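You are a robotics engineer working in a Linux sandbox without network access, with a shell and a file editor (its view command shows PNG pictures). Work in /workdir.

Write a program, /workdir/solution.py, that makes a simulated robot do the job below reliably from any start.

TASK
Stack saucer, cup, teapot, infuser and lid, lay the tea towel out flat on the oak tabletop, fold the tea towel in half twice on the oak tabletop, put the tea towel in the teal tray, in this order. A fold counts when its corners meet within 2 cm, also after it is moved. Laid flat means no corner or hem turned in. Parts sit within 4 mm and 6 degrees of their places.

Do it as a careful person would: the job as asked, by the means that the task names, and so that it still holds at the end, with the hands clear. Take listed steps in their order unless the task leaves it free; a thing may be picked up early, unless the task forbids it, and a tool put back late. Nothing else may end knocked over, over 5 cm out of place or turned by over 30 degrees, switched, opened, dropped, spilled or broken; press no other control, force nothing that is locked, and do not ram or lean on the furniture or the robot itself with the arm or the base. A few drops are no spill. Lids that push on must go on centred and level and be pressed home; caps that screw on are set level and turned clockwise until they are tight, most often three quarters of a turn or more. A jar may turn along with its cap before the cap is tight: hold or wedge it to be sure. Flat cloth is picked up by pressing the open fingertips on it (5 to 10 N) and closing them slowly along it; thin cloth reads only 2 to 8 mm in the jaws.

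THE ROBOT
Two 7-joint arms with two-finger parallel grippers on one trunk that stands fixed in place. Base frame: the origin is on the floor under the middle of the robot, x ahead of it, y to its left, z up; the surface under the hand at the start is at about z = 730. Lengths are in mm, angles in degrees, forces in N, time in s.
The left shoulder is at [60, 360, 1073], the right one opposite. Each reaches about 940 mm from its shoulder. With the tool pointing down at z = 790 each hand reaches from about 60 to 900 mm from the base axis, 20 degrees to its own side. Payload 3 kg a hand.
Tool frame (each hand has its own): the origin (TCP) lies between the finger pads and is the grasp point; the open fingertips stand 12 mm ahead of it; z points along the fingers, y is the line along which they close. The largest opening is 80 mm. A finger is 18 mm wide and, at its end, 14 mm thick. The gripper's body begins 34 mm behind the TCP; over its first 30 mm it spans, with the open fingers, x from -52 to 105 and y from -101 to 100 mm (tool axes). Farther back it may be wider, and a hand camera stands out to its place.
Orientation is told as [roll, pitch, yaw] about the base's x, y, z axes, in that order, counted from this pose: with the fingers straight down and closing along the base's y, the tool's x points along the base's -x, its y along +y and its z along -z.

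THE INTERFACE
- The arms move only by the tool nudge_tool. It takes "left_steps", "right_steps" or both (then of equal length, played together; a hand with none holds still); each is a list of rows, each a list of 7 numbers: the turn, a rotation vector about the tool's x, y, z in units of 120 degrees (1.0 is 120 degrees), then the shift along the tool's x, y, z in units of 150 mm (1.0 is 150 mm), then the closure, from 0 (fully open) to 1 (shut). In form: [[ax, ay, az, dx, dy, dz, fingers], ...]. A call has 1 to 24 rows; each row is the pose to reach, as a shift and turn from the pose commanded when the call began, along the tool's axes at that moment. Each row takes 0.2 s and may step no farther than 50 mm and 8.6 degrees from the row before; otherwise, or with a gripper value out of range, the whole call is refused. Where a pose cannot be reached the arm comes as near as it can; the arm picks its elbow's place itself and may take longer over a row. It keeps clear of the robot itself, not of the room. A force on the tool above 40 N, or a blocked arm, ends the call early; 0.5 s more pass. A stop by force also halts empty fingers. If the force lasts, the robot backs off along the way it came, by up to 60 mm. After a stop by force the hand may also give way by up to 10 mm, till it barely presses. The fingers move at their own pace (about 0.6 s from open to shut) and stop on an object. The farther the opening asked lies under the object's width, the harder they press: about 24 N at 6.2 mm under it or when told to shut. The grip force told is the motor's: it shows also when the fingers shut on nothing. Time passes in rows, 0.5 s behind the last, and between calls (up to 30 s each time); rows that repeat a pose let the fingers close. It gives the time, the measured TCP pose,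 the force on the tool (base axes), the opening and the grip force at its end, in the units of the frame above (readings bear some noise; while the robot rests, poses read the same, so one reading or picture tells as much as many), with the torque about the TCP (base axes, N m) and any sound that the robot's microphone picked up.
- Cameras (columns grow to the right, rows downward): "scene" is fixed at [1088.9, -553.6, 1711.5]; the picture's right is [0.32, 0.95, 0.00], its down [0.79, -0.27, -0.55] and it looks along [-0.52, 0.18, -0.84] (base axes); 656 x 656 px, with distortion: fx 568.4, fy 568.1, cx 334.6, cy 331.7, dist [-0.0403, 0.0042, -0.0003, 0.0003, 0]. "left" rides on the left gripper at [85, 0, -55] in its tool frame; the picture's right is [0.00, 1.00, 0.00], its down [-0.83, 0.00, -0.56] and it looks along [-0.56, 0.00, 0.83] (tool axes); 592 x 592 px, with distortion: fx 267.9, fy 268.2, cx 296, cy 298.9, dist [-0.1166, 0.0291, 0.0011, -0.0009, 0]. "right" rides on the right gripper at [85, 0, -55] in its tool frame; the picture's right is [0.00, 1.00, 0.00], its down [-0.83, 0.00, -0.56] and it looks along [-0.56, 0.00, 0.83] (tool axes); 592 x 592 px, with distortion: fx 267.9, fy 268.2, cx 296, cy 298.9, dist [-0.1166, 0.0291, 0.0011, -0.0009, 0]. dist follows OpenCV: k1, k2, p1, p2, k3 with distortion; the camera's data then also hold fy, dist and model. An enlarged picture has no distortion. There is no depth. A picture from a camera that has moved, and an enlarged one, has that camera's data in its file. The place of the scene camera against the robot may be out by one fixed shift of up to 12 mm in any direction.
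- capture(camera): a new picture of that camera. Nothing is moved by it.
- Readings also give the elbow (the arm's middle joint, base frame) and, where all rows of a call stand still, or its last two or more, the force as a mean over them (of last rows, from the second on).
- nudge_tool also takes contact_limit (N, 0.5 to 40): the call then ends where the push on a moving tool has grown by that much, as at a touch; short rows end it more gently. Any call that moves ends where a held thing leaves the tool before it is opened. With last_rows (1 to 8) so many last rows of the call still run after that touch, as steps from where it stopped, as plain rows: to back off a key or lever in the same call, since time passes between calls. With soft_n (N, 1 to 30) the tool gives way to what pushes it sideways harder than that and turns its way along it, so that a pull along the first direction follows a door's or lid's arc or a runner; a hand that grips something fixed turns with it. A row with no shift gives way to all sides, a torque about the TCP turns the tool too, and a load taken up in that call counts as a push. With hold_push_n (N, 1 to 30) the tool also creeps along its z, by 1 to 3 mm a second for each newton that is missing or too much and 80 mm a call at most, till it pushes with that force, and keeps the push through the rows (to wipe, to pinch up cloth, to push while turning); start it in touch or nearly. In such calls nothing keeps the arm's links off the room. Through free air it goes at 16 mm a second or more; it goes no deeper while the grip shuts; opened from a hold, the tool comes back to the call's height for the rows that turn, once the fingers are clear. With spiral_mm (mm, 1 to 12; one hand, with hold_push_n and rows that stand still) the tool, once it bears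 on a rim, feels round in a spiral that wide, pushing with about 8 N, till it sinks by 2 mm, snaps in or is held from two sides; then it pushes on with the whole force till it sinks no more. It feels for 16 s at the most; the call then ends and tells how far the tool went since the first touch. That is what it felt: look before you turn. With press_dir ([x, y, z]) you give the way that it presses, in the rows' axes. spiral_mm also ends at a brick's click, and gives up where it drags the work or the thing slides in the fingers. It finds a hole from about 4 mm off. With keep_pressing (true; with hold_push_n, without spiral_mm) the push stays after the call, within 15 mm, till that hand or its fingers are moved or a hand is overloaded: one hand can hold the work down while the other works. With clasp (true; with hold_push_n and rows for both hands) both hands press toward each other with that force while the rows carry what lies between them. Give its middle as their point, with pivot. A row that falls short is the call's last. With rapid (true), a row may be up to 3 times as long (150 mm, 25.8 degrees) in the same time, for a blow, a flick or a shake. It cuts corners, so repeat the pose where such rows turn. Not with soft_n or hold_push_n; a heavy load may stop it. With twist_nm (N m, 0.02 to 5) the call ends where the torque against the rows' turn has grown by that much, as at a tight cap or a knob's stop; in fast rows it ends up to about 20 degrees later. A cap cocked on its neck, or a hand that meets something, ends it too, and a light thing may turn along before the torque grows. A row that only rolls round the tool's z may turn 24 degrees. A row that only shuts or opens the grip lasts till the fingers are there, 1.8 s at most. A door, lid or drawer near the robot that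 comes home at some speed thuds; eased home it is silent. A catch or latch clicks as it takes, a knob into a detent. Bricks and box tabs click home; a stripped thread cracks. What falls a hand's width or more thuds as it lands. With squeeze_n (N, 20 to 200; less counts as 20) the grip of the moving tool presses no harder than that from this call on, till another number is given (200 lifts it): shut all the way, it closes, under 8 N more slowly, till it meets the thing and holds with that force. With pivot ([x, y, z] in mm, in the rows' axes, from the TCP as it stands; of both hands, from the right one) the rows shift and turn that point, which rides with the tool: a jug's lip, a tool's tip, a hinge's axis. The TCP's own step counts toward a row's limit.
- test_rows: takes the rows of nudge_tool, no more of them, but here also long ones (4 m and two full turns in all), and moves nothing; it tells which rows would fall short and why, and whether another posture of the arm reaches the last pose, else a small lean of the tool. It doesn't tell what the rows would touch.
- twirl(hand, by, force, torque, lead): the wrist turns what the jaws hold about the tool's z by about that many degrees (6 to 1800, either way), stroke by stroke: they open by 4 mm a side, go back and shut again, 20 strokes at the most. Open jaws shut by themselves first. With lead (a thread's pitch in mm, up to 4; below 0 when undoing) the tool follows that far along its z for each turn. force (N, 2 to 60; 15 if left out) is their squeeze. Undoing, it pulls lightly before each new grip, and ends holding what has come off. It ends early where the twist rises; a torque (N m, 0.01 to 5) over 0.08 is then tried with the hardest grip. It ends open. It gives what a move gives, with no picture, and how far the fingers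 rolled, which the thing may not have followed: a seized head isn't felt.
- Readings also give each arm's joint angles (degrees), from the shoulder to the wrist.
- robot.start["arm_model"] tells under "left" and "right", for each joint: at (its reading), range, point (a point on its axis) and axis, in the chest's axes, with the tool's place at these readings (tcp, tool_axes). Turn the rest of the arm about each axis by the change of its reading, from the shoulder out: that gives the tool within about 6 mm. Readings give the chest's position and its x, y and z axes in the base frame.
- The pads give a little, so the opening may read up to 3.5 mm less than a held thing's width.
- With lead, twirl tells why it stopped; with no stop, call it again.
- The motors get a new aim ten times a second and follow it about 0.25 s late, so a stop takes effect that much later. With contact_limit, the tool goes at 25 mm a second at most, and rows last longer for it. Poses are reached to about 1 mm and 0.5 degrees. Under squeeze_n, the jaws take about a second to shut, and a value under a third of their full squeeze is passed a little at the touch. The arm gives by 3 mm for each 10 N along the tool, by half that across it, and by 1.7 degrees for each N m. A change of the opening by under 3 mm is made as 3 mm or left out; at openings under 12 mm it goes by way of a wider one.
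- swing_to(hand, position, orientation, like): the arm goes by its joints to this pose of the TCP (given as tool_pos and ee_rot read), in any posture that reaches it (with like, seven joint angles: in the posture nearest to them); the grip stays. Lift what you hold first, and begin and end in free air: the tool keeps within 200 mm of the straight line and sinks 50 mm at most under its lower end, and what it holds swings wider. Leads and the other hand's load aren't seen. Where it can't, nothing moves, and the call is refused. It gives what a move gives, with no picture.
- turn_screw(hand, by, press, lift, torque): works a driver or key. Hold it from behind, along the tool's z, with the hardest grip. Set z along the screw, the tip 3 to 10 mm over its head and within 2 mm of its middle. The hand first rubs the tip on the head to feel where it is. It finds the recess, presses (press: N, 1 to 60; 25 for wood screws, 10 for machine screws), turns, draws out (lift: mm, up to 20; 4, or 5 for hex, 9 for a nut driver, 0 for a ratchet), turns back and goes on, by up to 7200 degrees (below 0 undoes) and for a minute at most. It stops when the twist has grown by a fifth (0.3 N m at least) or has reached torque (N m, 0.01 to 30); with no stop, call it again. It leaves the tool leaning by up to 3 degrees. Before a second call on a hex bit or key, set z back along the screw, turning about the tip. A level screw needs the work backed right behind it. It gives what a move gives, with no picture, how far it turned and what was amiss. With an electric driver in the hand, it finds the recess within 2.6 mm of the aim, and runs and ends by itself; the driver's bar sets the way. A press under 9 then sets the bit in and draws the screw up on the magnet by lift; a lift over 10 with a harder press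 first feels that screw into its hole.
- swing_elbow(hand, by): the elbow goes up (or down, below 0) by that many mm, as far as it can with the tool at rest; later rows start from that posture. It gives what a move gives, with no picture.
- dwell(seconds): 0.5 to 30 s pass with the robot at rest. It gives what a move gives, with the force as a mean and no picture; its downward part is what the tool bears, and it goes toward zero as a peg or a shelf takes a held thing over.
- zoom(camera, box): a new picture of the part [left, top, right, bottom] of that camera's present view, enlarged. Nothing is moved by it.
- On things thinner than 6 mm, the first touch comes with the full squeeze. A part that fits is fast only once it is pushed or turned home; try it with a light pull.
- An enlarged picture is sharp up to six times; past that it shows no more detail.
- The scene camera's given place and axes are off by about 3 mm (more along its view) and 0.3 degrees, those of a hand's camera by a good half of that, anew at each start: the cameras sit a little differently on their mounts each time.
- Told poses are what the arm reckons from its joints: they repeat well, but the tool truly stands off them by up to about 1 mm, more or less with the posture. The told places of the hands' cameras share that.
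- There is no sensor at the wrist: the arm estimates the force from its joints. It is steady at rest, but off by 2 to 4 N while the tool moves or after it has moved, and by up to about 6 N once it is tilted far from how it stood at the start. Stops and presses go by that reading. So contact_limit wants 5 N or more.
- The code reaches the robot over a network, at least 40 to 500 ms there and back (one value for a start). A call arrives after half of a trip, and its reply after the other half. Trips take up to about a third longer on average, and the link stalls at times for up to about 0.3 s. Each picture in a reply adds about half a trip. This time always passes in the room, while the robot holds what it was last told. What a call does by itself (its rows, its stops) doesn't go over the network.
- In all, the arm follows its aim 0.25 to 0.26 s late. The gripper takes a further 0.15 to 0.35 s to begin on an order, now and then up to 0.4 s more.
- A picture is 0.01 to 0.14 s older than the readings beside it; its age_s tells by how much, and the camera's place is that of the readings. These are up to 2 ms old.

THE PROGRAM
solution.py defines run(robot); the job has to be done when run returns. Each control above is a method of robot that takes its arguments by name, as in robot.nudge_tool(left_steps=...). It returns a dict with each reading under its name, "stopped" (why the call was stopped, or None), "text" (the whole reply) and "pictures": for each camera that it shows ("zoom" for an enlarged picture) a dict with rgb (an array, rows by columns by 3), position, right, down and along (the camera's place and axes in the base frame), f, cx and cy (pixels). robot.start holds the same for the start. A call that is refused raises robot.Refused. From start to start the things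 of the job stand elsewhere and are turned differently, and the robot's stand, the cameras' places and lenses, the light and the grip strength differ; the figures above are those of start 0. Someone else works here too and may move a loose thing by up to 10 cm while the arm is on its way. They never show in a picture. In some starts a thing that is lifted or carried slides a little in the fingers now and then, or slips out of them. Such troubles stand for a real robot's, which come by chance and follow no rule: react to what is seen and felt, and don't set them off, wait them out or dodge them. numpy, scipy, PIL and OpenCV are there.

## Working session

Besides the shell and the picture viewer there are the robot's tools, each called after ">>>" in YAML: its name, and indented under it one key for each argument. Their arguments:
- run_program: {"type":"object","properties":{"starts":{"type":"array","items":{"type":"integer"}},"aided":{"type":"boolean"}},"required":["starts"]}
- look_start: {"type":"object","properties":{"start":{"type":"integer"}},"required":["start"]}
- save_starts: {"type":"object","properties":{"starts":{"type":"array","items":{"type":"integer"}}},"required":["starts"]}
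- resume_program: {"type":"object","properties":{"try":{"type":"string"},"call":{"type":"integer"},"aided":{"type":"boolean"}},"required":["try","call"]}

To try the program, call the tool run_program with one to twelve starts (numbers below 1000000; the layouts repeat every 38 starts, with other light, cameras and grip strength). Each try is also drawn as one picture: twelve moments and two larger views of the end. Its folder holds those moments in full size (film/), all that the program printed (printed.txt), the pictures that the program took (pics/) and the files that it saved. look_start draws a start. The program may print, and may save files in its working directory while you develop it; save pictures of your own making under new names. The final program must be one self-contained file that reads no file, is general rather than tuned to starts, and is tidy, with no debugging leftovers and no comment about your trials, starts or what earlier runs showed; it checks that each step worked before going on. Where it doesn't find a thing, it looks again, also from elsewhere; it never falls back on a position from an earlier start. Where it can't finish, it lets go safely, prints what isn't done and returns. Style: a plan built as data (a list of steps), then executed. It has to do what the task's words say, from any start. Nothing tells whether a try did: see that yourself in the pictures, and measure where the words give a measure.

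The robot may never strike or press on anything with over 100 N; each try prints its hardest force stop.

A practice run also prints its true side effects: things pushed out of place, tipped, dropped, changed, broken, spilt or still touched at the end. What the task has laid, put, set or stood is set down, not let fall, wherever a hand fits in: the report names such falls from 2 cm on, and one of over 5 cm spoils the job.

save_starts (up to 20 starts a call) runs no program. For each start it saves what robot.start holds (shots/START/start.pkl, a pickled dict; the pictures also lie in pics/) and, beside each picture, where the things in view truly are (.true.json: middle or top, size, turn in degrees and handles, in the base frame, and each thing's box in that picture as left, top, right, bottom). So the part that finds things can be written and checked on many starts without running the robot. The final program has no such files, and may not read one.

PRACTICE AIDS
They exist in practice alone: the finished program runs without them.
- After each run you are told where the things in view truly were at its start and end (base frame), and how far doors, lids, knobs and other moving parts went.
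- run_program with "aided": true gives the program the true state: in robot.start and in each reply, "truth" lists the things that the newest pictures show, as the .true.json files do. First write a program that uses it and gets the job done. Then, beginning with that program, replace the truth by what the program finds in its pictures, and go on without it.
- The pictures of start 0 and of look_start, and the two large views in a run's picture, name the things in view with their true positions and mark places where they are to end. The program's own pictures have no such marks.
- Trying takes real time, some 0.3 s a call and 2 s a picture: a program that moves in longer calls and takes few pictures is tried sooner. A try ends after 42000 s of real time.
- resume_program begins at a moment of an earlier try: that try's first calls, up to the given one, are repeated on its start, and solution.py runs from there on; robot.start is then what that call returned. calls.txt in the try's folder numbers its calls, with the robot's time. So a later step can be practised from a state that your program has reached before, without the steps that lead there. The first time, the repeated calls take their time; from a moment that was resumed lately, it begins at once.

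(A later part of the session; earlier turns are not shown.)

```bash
    frame, size = outline.box(job.table.angle)
    poses = {}
    for hand, side in zip(HANDS, (1, -1)):
        local = frame.local(outline.rim)
        u = np.percentile(local[local[:, 1] * side > size[1] / 2 - 45.0, 0], 3) + 32.0
        point = frame.at(u, outline.edges_across(frame, u + 8.0, 12.0)[(side + 1) // 2] - side * 12.0)
        poses[hand] = press_pose(job, hand, point, frame.angle - 90.0 * side, 40.0)[1:]
    if not pinch(job, poses, 40.0):
        raise Failed("the towel's near corners were not gripped")


def lay_out(job):
    """Lays the towel out flat between the trays."""
    outline = see_towel(job)
    frame, size = outline.box(job.table.angle)
    if outline.area > 0.75 * TOWEL.prod() and size[0] > size[1] and abs(frame.angle - job.table.angle) < 20.0:
        take_near_corners(job, outline)
    else:
        take_short_edge(job, outline)
    spread(job)
    outline = see_towel(job)
    if outline.area < 0.55 * TOWEL.prod():
        raise Failed("the towel did not spread")
    draw_onto_table(job, outline)
    job.outline = see_towel(job, closely=True)
    if not is_flat(job, job.outline):
        raise Failed("the towel does not lie flat")


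# ---------------------------------------------------------------- folding

def fold_lengthwise(job):
    """Lifts the towel by both ends of its middle line and lays it down sideways."""
    outline = job.outline
    frame, size = outline.box(job.table.angle)
    ends = [frame.at(u, outline.edges_across(frame, u * 0.92).mean()) for u in (22.0 - size[0] / 2, size[0] / 2 - 22.0)]
    angle = heading(ends[1] - ends[0])
    options = []
    for hands in (HANDS, HANDS[::-1]):
        poses = [press_pose(job, hand, end, angle + turned, 60.0) for hand, end, turned in zip(hands, ends, (0.0, 180.0))]
        cost = crowding(*(arm_line(hand, p, axes[:, 2]) for hand, (_, p, axes) in zip(hands, poses)))
        options.append((cost + poses[0][0] + poses[1][0], {hand: pose[1:] for hand, pose in zip(hands, poses)}))
    cost, poses = min(options, key=lambda option: option[0])
    if cost >= IMPOSSIBLE:
        raise Failed("the hands do not reach the towel's ends")
    if not pinch(job, poses, 60.0):
        raise Failed("the towel's ends were not gripped")
    creases, sides = np.arange(20.0, 121.0, 10.0)[:, None], np.array([1.0, -1.0])

    def lay(crease, side):
        return [{hand: (at_height(p, TABLE_Z + h) + frame.v * np.asarray((crease - back) * side)[..., None], yaw_of(axes))
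                 for hand, (p, axes) in poses.items()} for back, h in ((140, 170), (130, 135), (50, 65), (0, 22))]

    costs = sum(stage_cost(job, stage) for stage in lay(creases, sides)) + ((creases - 70.0) / 20.0) ** 2
    lift = raised(job, HANDS, 170.0)
    i, j = choose(job, "lay the fold down", costs, lambda i: [lift] + lay(creases[i[0], 0], sides[i[1]]))
    convey(job, [lift], step=30.0)
    convey(job, lay(creases[i, 0], sides[j]), step=25.0)
    release(job, HANDS)
    job.towel = frame.at(0.0, (creases[i, 0] - 60.0) * sides[j])
    job.outline = see_towel(job, closely=True)
    frame, size = job.outline.box(job.table.angle)
    note('fold1', sides[j], job.table.local(frame.centre), frame.angle - job.table.angle, size, [np.diff(job.outline.edges_across(frame, u)) for u in (-160, 160)], 'towel')


def take_with_one_hand(job, point, yaw, gap, stages_of):
    """Pinches the towel at a point with the hand that can best go on through stages. Gives those."""
    options = []
    for hand in HANDS:
        cost, p, axes = press_pose(job, hand, point, yaw, gap)
        stages = stages_of(hand, yaw_of(axes))
        options.append((cost + sum(stage_cost(job, stage) for stage in stages), hand, p, axes, stages))
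    cost, hand, p, axes, stages = min(options, key=lambda option: option[0])
    if cost >= IMPOSSIBLE:
        raise Failed("no hand reaches the towel")
    job.park(other(hand))
    if not pinch(job, {hand: (p, axes)}, gap, 8.0):
        raise Failed("the towel was not gripped")
    return hand, stages


def fold_across(job):
    """Lifts the folded strip by its middle and lays it down toward the robot."""
    frame, size = job.outline.box(job.table.angle)
    middle = frame.at(0.0, 0.0)

    def stages_of(hand, yaw):
        return [{hand: (frame.at(u, 0.0, h), yaw)}
                for u, h in ((0, 120), (0, 235), (110, 225), (100, 185), (-10, 100), (-75, 50), (-95, 24))]

    hand, stages = take_with_one_hand(job, middle, frame.angle + 90.0, OPEN, stages_of)
    convey(job, stages[:2], step=30.0)
    convey(job, stages[2:], step=25.0)
    release(job, [hand])
    job.outline = see_towel(job, closely=True)
    frame, size = job.outline.box(job.table.angle)
    note('fold2', job.table.local(frame.centre), frame.angle - job.table.angle, size, 'towel')


def put_away(job):
    """Takes the packet by its last crease and lays it in the tray."""
    job.tray = find_tray([job.look(job.tray.centre, 330.0)], job.table, tealness, TRAY_HALF, TRAY_RIM) or job.tray
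    frame, size = job.outline.box(job.table.angle)
    tray = Frame(job.tray.centre, frame.angle + wrap(job.tray.angle - frame.angle, 180.0))

    def stages_of(hand, yaw):
        turned = yaw + tray.angle - frame.angle
        return ([{hand: (frame.at(u - size[0] / 2, 0.0, h), yaw)} for u, h in ((30, 60), (110, 160), (170, 245))]
                + [{hand: (tray.at(100.0 - 170.0 * s, 0.0, 24.0 + 170.0 * h), turned)}
                   for s, h in ((0.0, 1.3), (0.03, 1.1), (0.1, 0.9), (0.55, 0.45), (0.85, 0.15), (1.0, 0.0))])

    hand, stages = take_with_one_hand(job, frame.at(18.0 - size[0] / 2, 0.0), frame.angle + 90.0, 60.0, stages_of)
    convey(job, stages[:4], step=30.0)
    convey(job, stages[4:], step=20.0)
    release(job, [hand], 60.0)
    job.towel = tray.centre
    job.outline = see_towel(job)
    note('tray', job.tray.outside(TRAY_HALF, job.outline.rim).max(), 'towel')
E
sed -i 's/^def pick(index, shape, stage):/def candidate(index, shape, stage):/; s/pick(i, costs/candidate(i, costs/; s/pick(index, costs/candidate(index, costs/g; s/pick(index\[1:\]/candidate(index[1:]/' dev/towel.py
sed -i 's/        self.table = self.tray = self.tea_tray = None/        self.table = self.tray = self.tea_tray = self.towel = self.outline = None/' dev/job.py
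cat >> dev/job.py <<'E'
    job.towel = job.table.at(-60.0, 0.0)
E
python - <<'E'
s=open('/workdir/dev/dbg.py').read()
s=s.replace("    if isinstance(a, View): return ''\n","""    if isinstance(a, View): return ''
    if isinstance(a, Outline): return 'outline(%.0f%% sure %.2f)' % (a.area/TOWEL.prod()*100, a.sure.mean())
    if isinstance(a, str) and a == 'towel':
        t = TRUTH.get('tea towel')
        if not t or not JOB or not JOB[0].table: return a
        return 'TRUE%s %s' % (str([np.round(JOB[0].table.local(c)).astype(int).tolist() for c in t['own_corners']]).replace(' ', ''), t['lies_open'])
""").replace("TRUTH = {}\n","TRUTH = {}\nJOB = []\n")
s=s.replace("    else: s += ' %s' % kw.get('camera', '')","    else: s += ' %s' % kw.get('camera', '')\n    if control == 'test_rows' and not any('would fall' in k for k in rep): return rep")
open('/workdir/dev/dbg.py','w').write(s)
E
cat > dev/m2.py <<'E'
def free_hands(job):
    rig = job.rig
    for hand in HANDS:
        if rig.gap[hand] < 20:
            if has_cloth(job, hand) and rig.aim[hand][0][2] > TABLE_Z + 90 and not has_cloth(job, other(hand)):
                try: convey(job, [{hand: (job.table.at(-150., lane(job), 300.), yaw_of(rig.aim[hand][1]))}, {hand: (job.table.at(-150., lane(job), 70.), yaw_of(rig.aim[hand][1]))}])
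                except Failed as e: note('FAILED', e)
            release(job, [hand])
            job.park(hand)
def run(robot):
    job = Job(robot); JOB.append(job)
    try:
        survey(job); note('survey', job.table, job.tray, job.tea_tray, lane(job))
        for attempt in range(3):
            try: lay_out(job); break
            except Failed as e: note('FAILED', e); free_hands(job)
        else: raise Failed('not flat')
        fold_lengthwise(job); fold_across(job); put_away(job)
    except Failed as e: note('FAILED', e)
E
cat > dev/fake.py <<'E'
# offline planner check with a kinematics-free fake robot
exec(open('/workdir/dev/ld.py').read())
def fmt(a):
    if isinstance(a,(float,np.floating)): return '%.0f'%a
    if isinstance(a,np.ndarray): return str(np.round(a).astype(int).tolist()).replace(' ','')
    if isinstance(a,(list,tuple)): return '('+' '.join(fmt(x) for x in a)+')'
    return str(a)
def note(*a):
    if a[0] in ('choose',): print('   ',*[fmt(x) for x in a])
class FR:
    def __init__(s,st): s.start=st
def fake_job(n):
    s,T=start(n); job=Job(FR(s)); t=T['oak tabletop']; job.table=Frame(np.array(t.get('top',t.get('centre')),float),t['yaw']+90)
    tb=job.table; job.tea_tray=Frame(tb.at(-71,278),tb.angle); job.tray=Frame(tb.at(-80,-300),tb.angle)
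    z=4.
    for p in PARTS: job.placings[p]=Placing(tb.at(-176,230,z),UP,tb.angle); z+=p.seat
    rig=job.rig; rig.can=lambda legs: True
    def play(legs,step=48.,swing=8.4,**o):
        rows=rig.samples(legs,step,swing)
        if rows:
            for h,(p,a,g) in rows[-1].items(): rig.aim[h]=(p,a); rig.gap[h]=g
        return True
    rig.play=play; rig.width=lambda h: 2.0 if rig.gap[h]==0 else rig.gap[h]; rig.pose=lambda h: rig.aim[h]
    return job
if __name__=='__main__':
  for n in map(int,sys.argv[1:]):
    job=fake_job(n); tb=job.table; print(n,r1(tb.centre),tb.angle,'lane',lane(job))
    for holder in HANDS:
        job.park(*HANDS); job.rig.aim[holder]=(tb.at(-100,60,20),tool_axes(azimuth(holder,tb.centre))); job.rig.gap[holder]=0.
        t=time.time(); tip=trail(job,holder); print('    tip',fmt(tb.local(tip)),'%.1fs'%(time.time()-t))
        f=other(holder); job.rig.aim[f]=(tip+UP*20,tool_axes(heading(job.rig.aim[holder][0]-tip))); job.rig.gap[f]=0.
        t=time.time(); k,st,c=plan_crown(job,380.); print('    keeper',k,fmt(tb.local(c)),'%.1fs'%(time.time()-t))
    convey(job,st); f=other(k); job.rig.aim[f]=(c+UP*20,tool_axes(heading(job.rig.aim[k][0]-c)))
    stretch=lambda j,l: 240.; spread(job)
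E
python dev/fake.py 4 32 1 26 10 9 | cut -c1-260
```

```text
4 [611.0, -400.0, 730.0] 0.0 lane 13.999999999999984
    choose lay out a corner 13 47 (((l [-100,60,481])) ((l [-278,-45,481])) ((l [33,134,250])))
    tip [-200,0,0] 0.2s
    choose lay the towel down by its diagonal 7 23 (((l [33,134,250]) (r [-200,0,140])) ((l [-163,106,255]) (r [-64,-261,255])) ((l [-173,143,255]) (r [-58,-283,255])) ((l [40,200,45]) (r [154,-226,45])))
    keeper left [-109,20,0] 0.4s
    choose lay out a corner 107 33 (((r [-100,60,481])) ((r [-285,158,481])) ((r [-38,-269,70])))
    tip [-240,80,0] 0.2s
    choose lay the towel down by its diagonal 7 23 (((l [-240,80,140]) (r [-38,-269,140])) ((l [-163,106,255]) (r [-64,-261,255])) ((l [-173,143,255]) (r [-58,-283,255])) ((l [40,200,45]) (r [154,-226,45])))
    keeper left [-109,20,0] 0.4s
    choose spread the towel 18 5 (((l [40,200,200]) (r [-109,20,200])) ((l [45,132,400]) (r [45,-104,400])) ((l [35,132,350]) (r [35,-104,350])) ((l [-65,132,255]) (r [-65,-104,255])) ((l [-205,132,125]) (r [-205,-104,125])) ((l [-295,131,60]) (r [-295,-104,60
    choose spread the towel 29 0 (((l [40,200,200]) (r [-109,20,200])) ((l [65,132,400]) (r [65,-104,400])) ((l [55,132,350]) (r [55,-104,350])) ((l [-45,132,255]) (r [-45,-104,255])) ((l [-185,132,125]) (r [-185,-104,125])) ((l [-275,131,60]) (r [-275,-104,60
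    choose spread the towel 54 -8 (((l [40,200,200]) (r [-109,20,200])) ((l [100,132,400]) (r [100,-104,400])) ((l [90,132,350]) (r [90,-104,350])) ((l [-10,132,255]) (r [-10,-104,255])) ((l [-150,132,125]) (r [-150,-104,125])) ((l [-240,131,60]) (r [-240,-104Traceback (most recent call last):
  File "/workdir/dev/fake.py", line 34, in <module>
    stretch=lambda j,l: 240.; spread(job)
                              ~~~~~~^^^^^
  File "lib", line 1468, in spread
  File "lib", line 1223, in choose
Failed: no way was found to spread the towel
```

```bash
cd /workdir && ls dev && wc -l dev/*.py && cat dev/b.sh && nproc
```

```text
b.sh
cloth.py
core.py
dbg.py
e1.py
e10.py
e11.py
e12.py
e13.py
e14.py
e2.py
e3.py
e4.py
e5.py
e6.py
e7.py
e8.py
e9.py
ex.py
fake.py
job.py
k.txt
ld.py
lib0.py
m1.py
m2.py
mont.py
p1.py
p10.py
p11.py
p12.py
p13.py
p14.py
p2.py
p3.py
p4.py
p5.py
p6.py
p7.py
p8.py
p9.py
show.py
sight.py
stack.py
summ.py
summ2.py
tea.py
towel.py
tv.py
   275 dev/cloth.py
   327 dev/core.py
    66 dev/dbg.py
    12 dev/e1.py
    22 dev/e10.py
    19 dev/e11.py
    18 dev/e12.py
    11 dev/e13.py
    34 dev/e14.py
    48 dev/e2.py
    42 dev/e3.py
    20 dev/e4.py
    10 dev/e5.py
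    13 dev/e6.py
    16 dev/e7.py
    19 dev/e8.py
    26 dev/e9.py
    53 dev/ex.py
    34 dev/fake.py
   167 dev/job.py
    36 dev/ld.py
    60 dev/lib0.py
    11 dev/m1.py
    19 dev/m2.py
    10 dev/mont.py
    30 dev/p1.py
     9 dev/p10.py
    10 dev/p11.py
    14 dev/p12.py
    16 dev/p13.py
     8 dev/p14.py
    23 dev/p2.py
    25 dev/p3.py
    10 dev/p4.py
     9 dev/p5.py
    18 dev/p6.py
    18 dev/p7.py
     9 dev/p8.py
    16 dev/p9.py
    11 dev/show.py
   128 dev/sight.py
   228 dev/stack.py
    22 dev/summ.py
    17 dev/summ2.py
   192 dev/tea.py
   310 dev/towel.py
    18 dev/tv.py
  2509 total
#!/bin/bash
cd /workdir/dev; cat core.py sight.py tea.py job.py stack.py $(ls cloth.py towel.py 2>/dev/null) dbg.py $1.py > ../solution.py; python -c "import ast;ast.parse(open('../solution.py').read())"
2
```

```bash
cd /workdir && cat dev/core.py dev/sight.py
```

```text
import time
from dataclasses import dataclass
from itertools import product

import cv2
import numpy as np
from scipy import ndimage, optimize
from scipy.spatial.transform import Rotation

HANDS = ("left", "right")
TABLE_Z = 730.0
UP = np.array([0.0, 0.0, 1.0])
TOOL_DOWN = np.diag([-1.0, 1.0, -1.0])
SHOULDER = {"left": np.array([60.0, 360.0, 1073.0]), "right": np.array([60.0, -360.0, 1073.0])}
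CAMERA_AT = np.array([85.0, 0.0, -55.0])
CAMERA_AXES = np.array([[0.0, 1.0, 0.0], [-0.8281, 0.0, -0.5606], [-0.5606, 0.0, 0.8281]])
TIP = 12.0
OPEN = 80.0
HAND_BODY = np.array([(x, y, z) for x in (-35, 35) for y in (-101, -50, 0, 50, 101) for z in (-34, -100)]
                     + [(x, y, z) for x in (-52, 70, 105) for y in (-22, 22) for z in (-34, -85)]
                     + [(55 * np.cos(a), 55 * np.sin(a), z) for a in np.arange(8) * np.pi / 4 for z in (-140, -210)])
LEANS = np.array(sorted(np.arange(-35.0, 66.0, 2.5), key=abs))
IMPOSSIBLE = 1e4


# ---------------------------------------------------------------- geometry

def norm(v):
    return np.linalg.norm(v, axis=-1)


def unit(v):
    v = np.asarray(v, float)
    return v / np.maximum(norm(v), 1e-9)[..., None]


def wrap(angle, period=360.0):
    return (angle + period / 2) % period - period / 2


def heading(v):
    return np.degrees(np.arctan2(v[..., 1], v[..., 0]))


def bearing(angle):
    angle = np.radians(angle)
    return np.stack([np.cos(angle), np.sin(angle), 0.0 * angle], -1)


def lacking(value, wanted, scale=10.0):
    """A cost that grows as a value falls short of what is wanted."""
    return (np.maximum(wanted - value, 0.0) / scale) ** 2


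def ramp(x, low, high):
    return np.clip((x - low) / (high - low), 0.0, 1.0)


def at_height(p, z):
    return np.asarray(p, float) * [1.0, 1.0, 0.0] + UP * z


def turn(axis, angle):
    x, y, z = unit(axis)
    cross = np.array([[0.0, -z, y], [z, 0.0, -x], [-y, x, 0.0]])
    return np.eye(3) + np.sin(np.radians(angle)) * cross + (1 - np.cos(np.radians(angle))) * cross @ cross


def tipped(axis):
    """The shortest turn that takes the vertical to this axis."""
    return turn((-axis[1], axis[0], 0.0), np.degrees(np.arccos(np.clip(axis[2], -1, 1))))


def angle_between(a, b):
    return float(np.degrees(Rotation.from_matrix(a.T @ b).magnitude()))


def tool_axes(yaw, lean=0.0, toward=None):
    """Fingers down at this yaw, then leant so that they point toward the given heading."""
    toward = yaw if toward is None else toward
    return turn(bearing(toward - 90), lean) @ turn(UP, yaw) @ TOOL_DOWN


def yaw_of(axes):
    """The yaw that tool_axes was given for these axes."""
    return heading(tipped(-axes[:, 2]).T @ axes[:, 1]) - 90.0


def other(hand):
    return "left" if hand == "right" else "right"


def azimuth(hand, p):
    return heading(p - SHOULDER[hand])


def wrist_roll(hand, p, yaw):
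    """How far the last joint stands from the middle of its range at this yaw (it ends at 164)."""
    return wrap(yaw - azimuth(hand, p) - (45.0 if hand == "right" else -45.0))


def wrist_centre(hand, p, pointing):
    """Where the arm's wrist is when the fingers point this way at p."""
    outward = bearing(azimuth(hand, p))
    side = unit(UP * np.sum(outward * pointing, -1, keepdims=True) - outward * pointing[..., 2:])
    return p - 207.0 * pointing - 88.0 * side


def spare_reach(hand, p, pointing=-UP):
    """How far the arm is from being fully stretched or fully bent."""
    distance = norm(wrist_centre(hand, p, pointing) - SHOULDER[hand])
    return np.minimum(distance - 228.0, 712.0 - distance)


def strain(hand, p, axes):
    """A cost that grows as a pose nears the limits of the arm and is huge beyond them."""
    spare = (spare_reach(hand, p, axes[:, 2]) / 40.0, (160.0 - abs(wrist_roll(hand, p, yaw_of(axes)))) / 30.0)
    return sum(30.0 * lacking(x, 1.0, 1.0) + (x < 0) * IMPOSSIBLE for x in spare)


def lean_for_reach(hand, p):
    """The least lean of the tool along the arm with which it reaches p, and whether there is one."""
    offset, sin, cos = (p - SHOULDER[hand])[..., None, :], np.sin(np.radians(LEANS)), np.cos(np.radians(LEANS))
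    distance = np.hypot(norm(offset[..., :2]) - 207.0 * sin - 88.0 * cos, offset[..., 2] + 207.0 * cos - 88.0 * sin)
    spare = np.minimum(np.minimum(distance - 228.0, 712.0 - distance), 10.0)
    return LEANS[np.argmax(spare, -1)], spare.max(-1) > 5.0


def leant_for_reach(hand, p, yaw):
    return tool_axes(yaw, lean_for_reach(hand, p)[0], azimuth(hand, p))


def arm_line(hand, p, pointing):
    """Points along the middle of the arm, from the gripper to the shoulder."""
    shoulder, wrist = SHOULDER[hand], wrist_centre(hand, p, pointing)
    outward, distance = unit(wrist - shoulder), np.clip(norm(wrist - shoulder), 100.0, 718.0)[..., None]
    along = (326.0 ** 2 - 393.0 ** 2 + distance ** 2) / (2 * distance)
    elbow = shoulder + outward * along + unit(UP - outward * outward[..., 2:]) * np.sqrt(326.0 ** 2 - along ** 2)
    return np.stack(np.broadcast_arrays(p - 70.0 * pointing, p - 207.0 * pointing, *np.linspace(wrist, elbow, 4),
                                        (elbow + shoulder) / 2, shoulder), -2)


def crowding(first, second):
    """A cost that grows as the middle lines of the two arms near each other."""
    distance = norm(first[..., :, None, :] - second[..., None, :, :]).min((-1, -2))
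    return lacking(distance, 260.0) + (distance < 150.0) * IMPOSSIBLE


def hand_points(p, axes, gap):
    """Points on the outside of the fingers, the gripper, its camera and the wrist."""
    fingers = [(x, side * (gap / 2 + y), z) for x in (-9, 9) for side in (-1, 1)
               for y, z in ((0, TIP), (14, TIP), (22, -15))]
    return p + np.vstack([fingers, HAND_BODY]) @ axes.T


# ---------------------------------------------------------------- cameras

class View:
    """A picture with its camera model. A hand's camera is given the opening of its fingers.

    tones holds redness, yellowness and brightness, all logarithmic so that shade changes only the last.
    """

    def __init__(self, picture, gap=None):
        self.rgb = np.asarray(picture["rgb"])
        self.origin = np.asarray(picture["position"], float)
        self.axes = np.array([picture["right"], picture["down"], picture["along"]], float)
        self.focal = np.array([picture["f"], picture.get("fy") or picture["f"]], float)
        self.centre = np.array([picture["cx"], picture["cy"]], float)
        dist = picture.get("dist")
        self.dist = np.zeros(5) if dist is None else np.asarray(dist, float)
        self.gap = gap
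        r, g, b = np.moveaxis(np.log(cv2.GaussianBlur(self.rgb.astype(np.float32), (0, 0), 0.7) + 4.0), -1, 0)
        self.tones = np.stack([r - g, g - b, (r + g + b) / 3], -1)

    def distort(self, xy):
        k1, k2, p1, p2, k3 = self.dist
        x, y = xy[..., 0], xy[..., 1]
        r2 = np.minimum(x * x + y * y, 6.0)
        k = 1 + r2 * (k1 + r2 * (k2 + r2 * k3))
        return np.stack([x * k + 2 * p1 * x * y + p2 * (r2 + 2 * x * x),
                         y * k + p1 * (r2 + 2 * y * y) + 2 * p2 * x * y], -1)

    def slopes(self, points):
        local = (np.asarray(points, float) - self.origin) @ self.axes.T
        return local[..., :2] / np.maximum(local[..., 2:], 1e-3)

    def project(self, points):
        return self.distort(self.slopes(points)) * self.focal + self.centre

    def sample(self, image, points):
        """The image's values at these points, and which of them lie in the picture clear of the hand."""
        xy = self.slopes(points)
        pixels = self.distort(xy) * self.focal + self.centre
        seen = np.all((pixels >= 1) & (pixels <= np.array(self.rgb.shape[1::-1]) - 2), -1)
        if self.gap is not None:
            across, down = np.abs(xy[..., 0]), xy[..., 1]
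            beside = across * (100.0 - 45.0 * np.clip(down - 0.3, 0, 1)) - self.gap / 2
            seen &= (down < 0.2) | ((down < 0.72) & ((beside < -3.0) | (beside > 22.0 + 45.0 * (down - 0.2))))
        flat = np.clip(pixels, -9, 9999).reshape(-1, 2).astype(np.float32)
        padded = np.resize(flat, (len(flat) // 1024 + 1, 1024, 2))
        values = cv2.remap(image, padded, None, cv2.INTER_LINEAR, borderMode=cv2.BORDER_REPLICATE)
        return values.reshape(-1, *image.shape[2:])[:len(flat)].reshape(seen.shape + image.shape[2:]), seen


# ---------------------------------------------------------------- motion

class Rig:
    """The robot, driven by absolute poses in the base frame."""

    def __init__(self, robot):
        self.robot = robot
        self.reading = robot.start
        self.aim = {hand: self.pose(hand) for hand in HANDS}
        self.gap = {hand: self.width(hand) if self.width(hand) > 10 else 0.0 for hand in HANDS}
        self.cast = {}

    def call(self, control, **arguments):
        reply = getattr(self.robot, control)(**arguments)
        if "left_tool_pos" in reply:
            self.reading = reply
        return reply

    def pose(self, hand):
        rotation = Rotation.from_euler("xyz", self.reading[hand + "_ee_rot"], degrees=True)
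        return np.array(self.reading[hand + "_tool_pos"], float), rotation.as_matrix() @ TOOL_DOWN

    def width(self, hand):
        return float(self.reading[hand + "_width"])

    def force(self, hand):
        return np.array(self.reading.get(hand + "_mean force", self.reading[hand + "_wrist_force"]), float)

    def view(self, camera, picture):
        view = View(picture, self.width(camera) if camera in HANDS else None)
        view.tones -= self.cast.get(camera, 0.0)
        return view

    def capture(self, camera):
        return self.view(camera, self.call("capture", camera=camera)["pictures"][camera])

    def zoom(self, hand, point, radius):
        """An enlarged picture of the hand's camera that shows so many mm round a point."""
        p, axes = self.pose(hand)
        lens = View(self.robot.start["pictures"][hand])
        local = CAMERA_AXES @ (axes.T @ (point - p) - CAMERA_AT)
        half = float(np.clip(lens.focal[0] * radius * norm(local) / local[2] ** 2, 50, 290))
        middle = np.clip(lens.distort(local[:2] / local[2]) * lens.focal + lens.centre, half, lens.rgb.shape[0] - half)
        box = [int(x) for x in (*(middle - half), *(middle + half))]
        return self.view(hand, self.call("zoom", camera=hand, box=box)["pictures"]["zoom"])

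    def samples(self, legs, step, swing):
        """Cuts legs ({hand: (position, axes, gap)}, None = as before) into rows that the arms may take."""
        hands = [hand for hand in HANDS if any(hand in leg for leg in legs)]
        now = {hand: (*self.aim[hand], self.gap[hand]) for hand in hands}
        rows = []
        for leg in legs:
            goal = {}
            for hand in hands:
                wanted = tuple(leg.get(hand, ())) + (None,) * 3
                goal[hand] = tuple(old if new is None else new for old, new in zip(now[hand], wanted))
            count = leg.get("rows", 1)
            for hand in hands:
                count = max(count, norm(goal[hand][0] - now[hand][0]) / step,
                            angle_between(now[hand][1], goal[hand][1]) / swing)
            count = int(np.ceil(count - 0.01))
            for share in np.arange(1, count + 1) / max(count, 1):
                row = {}
                for hand in hands:
                    (p, axes, gap), (q, goal_axes, goal_gap) = now[hand], goal[hand]
                    spin = Rotation.from_matrix(axes.T @ goal_axes).as_rotvec()
                    row[hand] = (p + (q - p) * share, axes @ Rotation.from_rotvec(spin * share).as_matrix(),
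                                 gap + (goal_gap - gap) * share)
                rows.append(row)
            now = goal
        return rows

    def steps(self, hand, rows):
        origin, base = self.aim[hand]
        return [[float(v) for v in (*np.degrees(Rotation.from_matrix(base.T @ axes).as_rotvec()) / 120.0,
                                    *base.T @ (p - origin) / 150.0, np.clip(round(1 - gap / OPEN, 6), 0, 1))]
                for p, axes, gap in (row[hand] for row in rows)]

    def play(self, legs, step=48.0, swing=8.4, **options):
        """Runs the legs. Tells whether the hands got to their end."""
        rows = self.samples(legs, step, swing)
        while rows:
            part, rows = rows[:21], rows[21:]
            reply = self.call("nudge_tool", **{hand + "_steps": self.steps(hand, part) for hand in part[0]}, **options)
            arrived = not reply["stopped"]
            for hand, (p, axes, gap) in part[-1].items():
                true_p, true_axes = self.pose(hand)
                near = norm(true_p - p) < 15.0 and angle_between(true_axes, axes) < 4.0
                exact = near and not reply["stopped"] and "hold_push_n" not in options
                self.aim[hand] = (p, axes) if exact else (true_p, true_axes)
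                self.gap[hand] = gap
                arrived = arrived and near
            if not arrived:
                return False
        return True

    def can(self, legs):
        """Whether the arms would get through these legs."""
        rows = self.samples(legs, np.inf, np.inf)[:24]
        reply = self.call("test_rows", **{hand + "_steps": self.steps(hand, rows) for hand in rows[0]})
        return not any("would fall short" in key for key in reply)

    def settle(self, *hands):
        """Lets the hands come to rest and counts further steps from where they truly are."""
        self.play([{hand: () for hand in hands}])
        for hand in hands:
            self.aim[hand] = self.pose(hand)

    def route(self, hand, start, goal, gap=None, parts=4):
        """Poses from start to goal that keep off the shoulder and turn the wrist the way its joint allows."""
        ends = [(norm(p[:2] - SHOULDER[hand][:2]), azimuth(hand, p), p[2], wrist_roll(hand, p, yaw_of(axes)),
                 *axes[:, 2]) for p, axes in (start, goal)]
        poses = []
        for radius, angle, z, roll, *pointing in np.linspace(*np.array(ends), parts + 1)[1:-1]:
            p = at_height(SHOULDER[hand] + bearing(angle) * radius, z)
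            yaw = roll - wrist_roll(hand, p, 0.0)
            axes = tipped(-unit(pointing)) @ tool_axes(yaw)
            poses.append((p, axes if spare_reach(hand, p, axes[:, 2]) > 4.0 else leant_for_reach(hand, p, yaw), gap))
        return poses + [(*goal, gap)]

    def move(self, hand, *poses, **options):
        return self.play([{hand: pose} for pose in poses], **options)


# ---------------------------------------------------------------- table and tray

TABLE_HALF = (286.0, 420.0)
TRAY_HALF = (125.0, 91.0)
TRAY_RIM = 35.0
TRAY_FLOOR = 4.0
TEA_TRAY_HALF = (175.0, 120.0)
TEA_TRAY_RIM = 14.0
OAK = np.array([0.25, 0.38])


class Frame:
    """A level frame on the tabletop: u along its heading, v to the left of that, h up."""

    def __init__(self, centre, angle):
        self.centre, self.angle = at_height(centre, TABLE_Z), float(angle)
        self.u, self.v = bearing(angle), bearing(angle + 90)

    def at(self, u, v, h=0.0):
        u, v, h = (np.asarray(x, float)[..., None] for x in (u, v, h))
        return self.centre + u * self.u + v * self.v + h * UP

    def local(self, points):
        return (np.asarray(points, float) - self.centre) @ np.array([self.u, self.v, UP]).T

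    def outside(self, half, points):
        """How far points lie outside a rectangle of these half sizes round the frame's centre."""
        return (np.abs(self.local(points)[..., :2]) - half).max(-1)

    def grid(self, half_u, half_v, step, h=0.0):
        u, v = (np.arange(-round(half / step), round(half / step) + 1) * step for half in (half_u, half_v))
        return self.at(*np.meshgrid(u, v, indexing="ij"), h)


def tealness(view):
    return ramp(-view.tones[..., 0], 0.2, 0.4) * ramp(view.tones[..., 1], -0.3, -0.15)


def woodness(view):
    return ramp(view.tones[..., 0] + view.tones[..., 1], 0.3, 0.52) * ramp(view.tones[..., 2], 3.6, 4.0)


def brownness(view):
    red, yellow, _ = np.moveaxis(view.tones, -1, 0)
    return ramp(red - 0.6 * yellow, 0.02, 0.1)


def colour_cast(view, table):
    """How far the tones of the tabletop in a picture lie from those of oak in white light."""
    tones, seen = view.sample(view.tones, table.grid(TABLE_HALF[0] - 30.0, 190.0, 8.0))
    tones = tones[seen & (tones[..., 0] > 0.0) & (np.abs(tones[..., 1] - 0.42) < 0.25), :2]
    return np.array([*(np.median(tones, 0) - OAK), 0.0], np.float32) if len(tones) > 200 else None


def pooled(views, images, points):
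    """The mean of the images at these points over the views that show them, and how many do."""
    samples = [view.sample(image, points) for view, image in zip(views, images)]
    count = sum(seen.astype(float) for _, seen in samples)
    return sum(values * seen for values, seen in samples) / np.maximum(count, 1), count


def outline_contrast(views, images, frame, half, band, sides, h=0.0):
    """How much more the images hold just inside these sides of a rectangle than just outside."""
    along, depth = np.linspace(-0.85, 0.85, 40)[:, None], np.linspace(0.1, 1.0, 4)[None] * band
    contrasts = []
    for axis, sign in sides:
        offsets = np.array([half[axis] - depth, half[axis] + depth]) * sign
        places = (offsets, along * half[1]) if axis == 0 else (along * half[0], offsets)
        values, count = pooled(views, images, frame.at(*np.broadcast_arrays(*places), h))
        contrasts.append(np.mean((values[0] - values[1]) * (count.min(0) > 0)))
    return np.array(contrasts)


def fit_rectangle(score, frame, reach):
    """Climbs from a frame to the nearby one with the best score."""
    def moved(x):
        return Frame(frame.at(x[0], x[1]), frame.angle + x[2] / 4)
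    simplex = np.vstack([np.zeros(3), np.eye(3) * reach])
    best = optimize.minimize(lambda x: -score(moved(x)), np.zeros(3), method="Nelder-Mead",
                             options=dict(initial_simplex=simplex, xatol=0.2, fatol=1e-3))
    return moved(best.x)


def best_rectangle(views, images, around, angles, half, band, span, h=0.0):
    """Searches near a point for the rectangle that the images fill and that they end at."""
    step = band / 3
    u, v = (np.abs(np.arange(-round((x + band) / step), round((x + band) / step) + 1)) * step - x for x in half)
    outside = np.maximum(u[:, None], v[None])
    kernel = (np.where(outside > 0, -1.0, np.where(outside > -band, 1.0, 0.05))).astype(np.float32)
    found = []
    for angle in angles:
        points = Frame(around, angle).grid(half[0] + span, half[1] + span, step, h)
        values, count = pooled(views, images, points)
        scores = cv2.filter2D(((values - 0.5) * (count > 0)).astype(np.float32), -1, kernel,
                              borderType=cv2.BORDER_CONSTANT)
        peak = np.unravel_index(np.argmax(scores), scores.shape)
        found.append((scores[peak], Frame(points[peak], angle)))
    return max(found, key=lambda pair: pair[0])[1]


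def find_table(views):
    """The tabletop's frame, with u pointing away from the robot; None if its edges don't show."""
    images = [np.maximum(woodness(view), tealness(view)).astype(np.float32) for view in views]
    frame = best_rectangle(views, images, (600.0, 0.0), np.arange(-75.0, 76.0, 3.0), TABLE_HALF, 30.0, 550.0)
    sides = [(0, -1), (1, -1), (1, 1)]
    for band in (25.0, 10.0):
        frame = fit_rectangle(lambda f: outline_contrast(views, images, f, TABLE_HALF, band, sides) @ [2, 1, 1],
                              frame, band / 2)
    near, right, left = outline_contrast(views, images, frame, TABLE_HALF, 25.0, sides)
    return frame if near > 0.3 and max(right, left) > 0.3 else None


def find_tray(views, table, likeness, half, rim):
    """The frame of a tray's rim, with u along its length and away from the robot; None if it doesn't show."""
    images = [likeness(view).astype(np.float32) for view in views]
    points = table.grid(*TABLE_HALF, 8.0, rim / 2)
    amount = ndimage.uniform_filter(pooled(views, images, points)[0], int(half[1] / 4.5), mode="constant")
    if amount.max() < 0.3:
        return None
    middle = points[np.unravel_index(np.argmax(amount), amount.shape)]
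    frame = best_rectangle(views, images, middle, table.angle + np.arange(-90.0, 90.0, 5.0), half, 18.0, 110.0, rim)
    sides = [(0, -1), (0, 1), (1, -1), (1, 1)]
    for band in (12.0, 4.0):
        frame = fit_rectangle(lambda f: outline_contrast(views, images, f, half, band, sides, rim).sum(),
                              frame, band / 2)
    return frame if np.sort(outline_contrast(views, images, frame, half, 12.0, sides, rim))[1] > 0.2 else None
```

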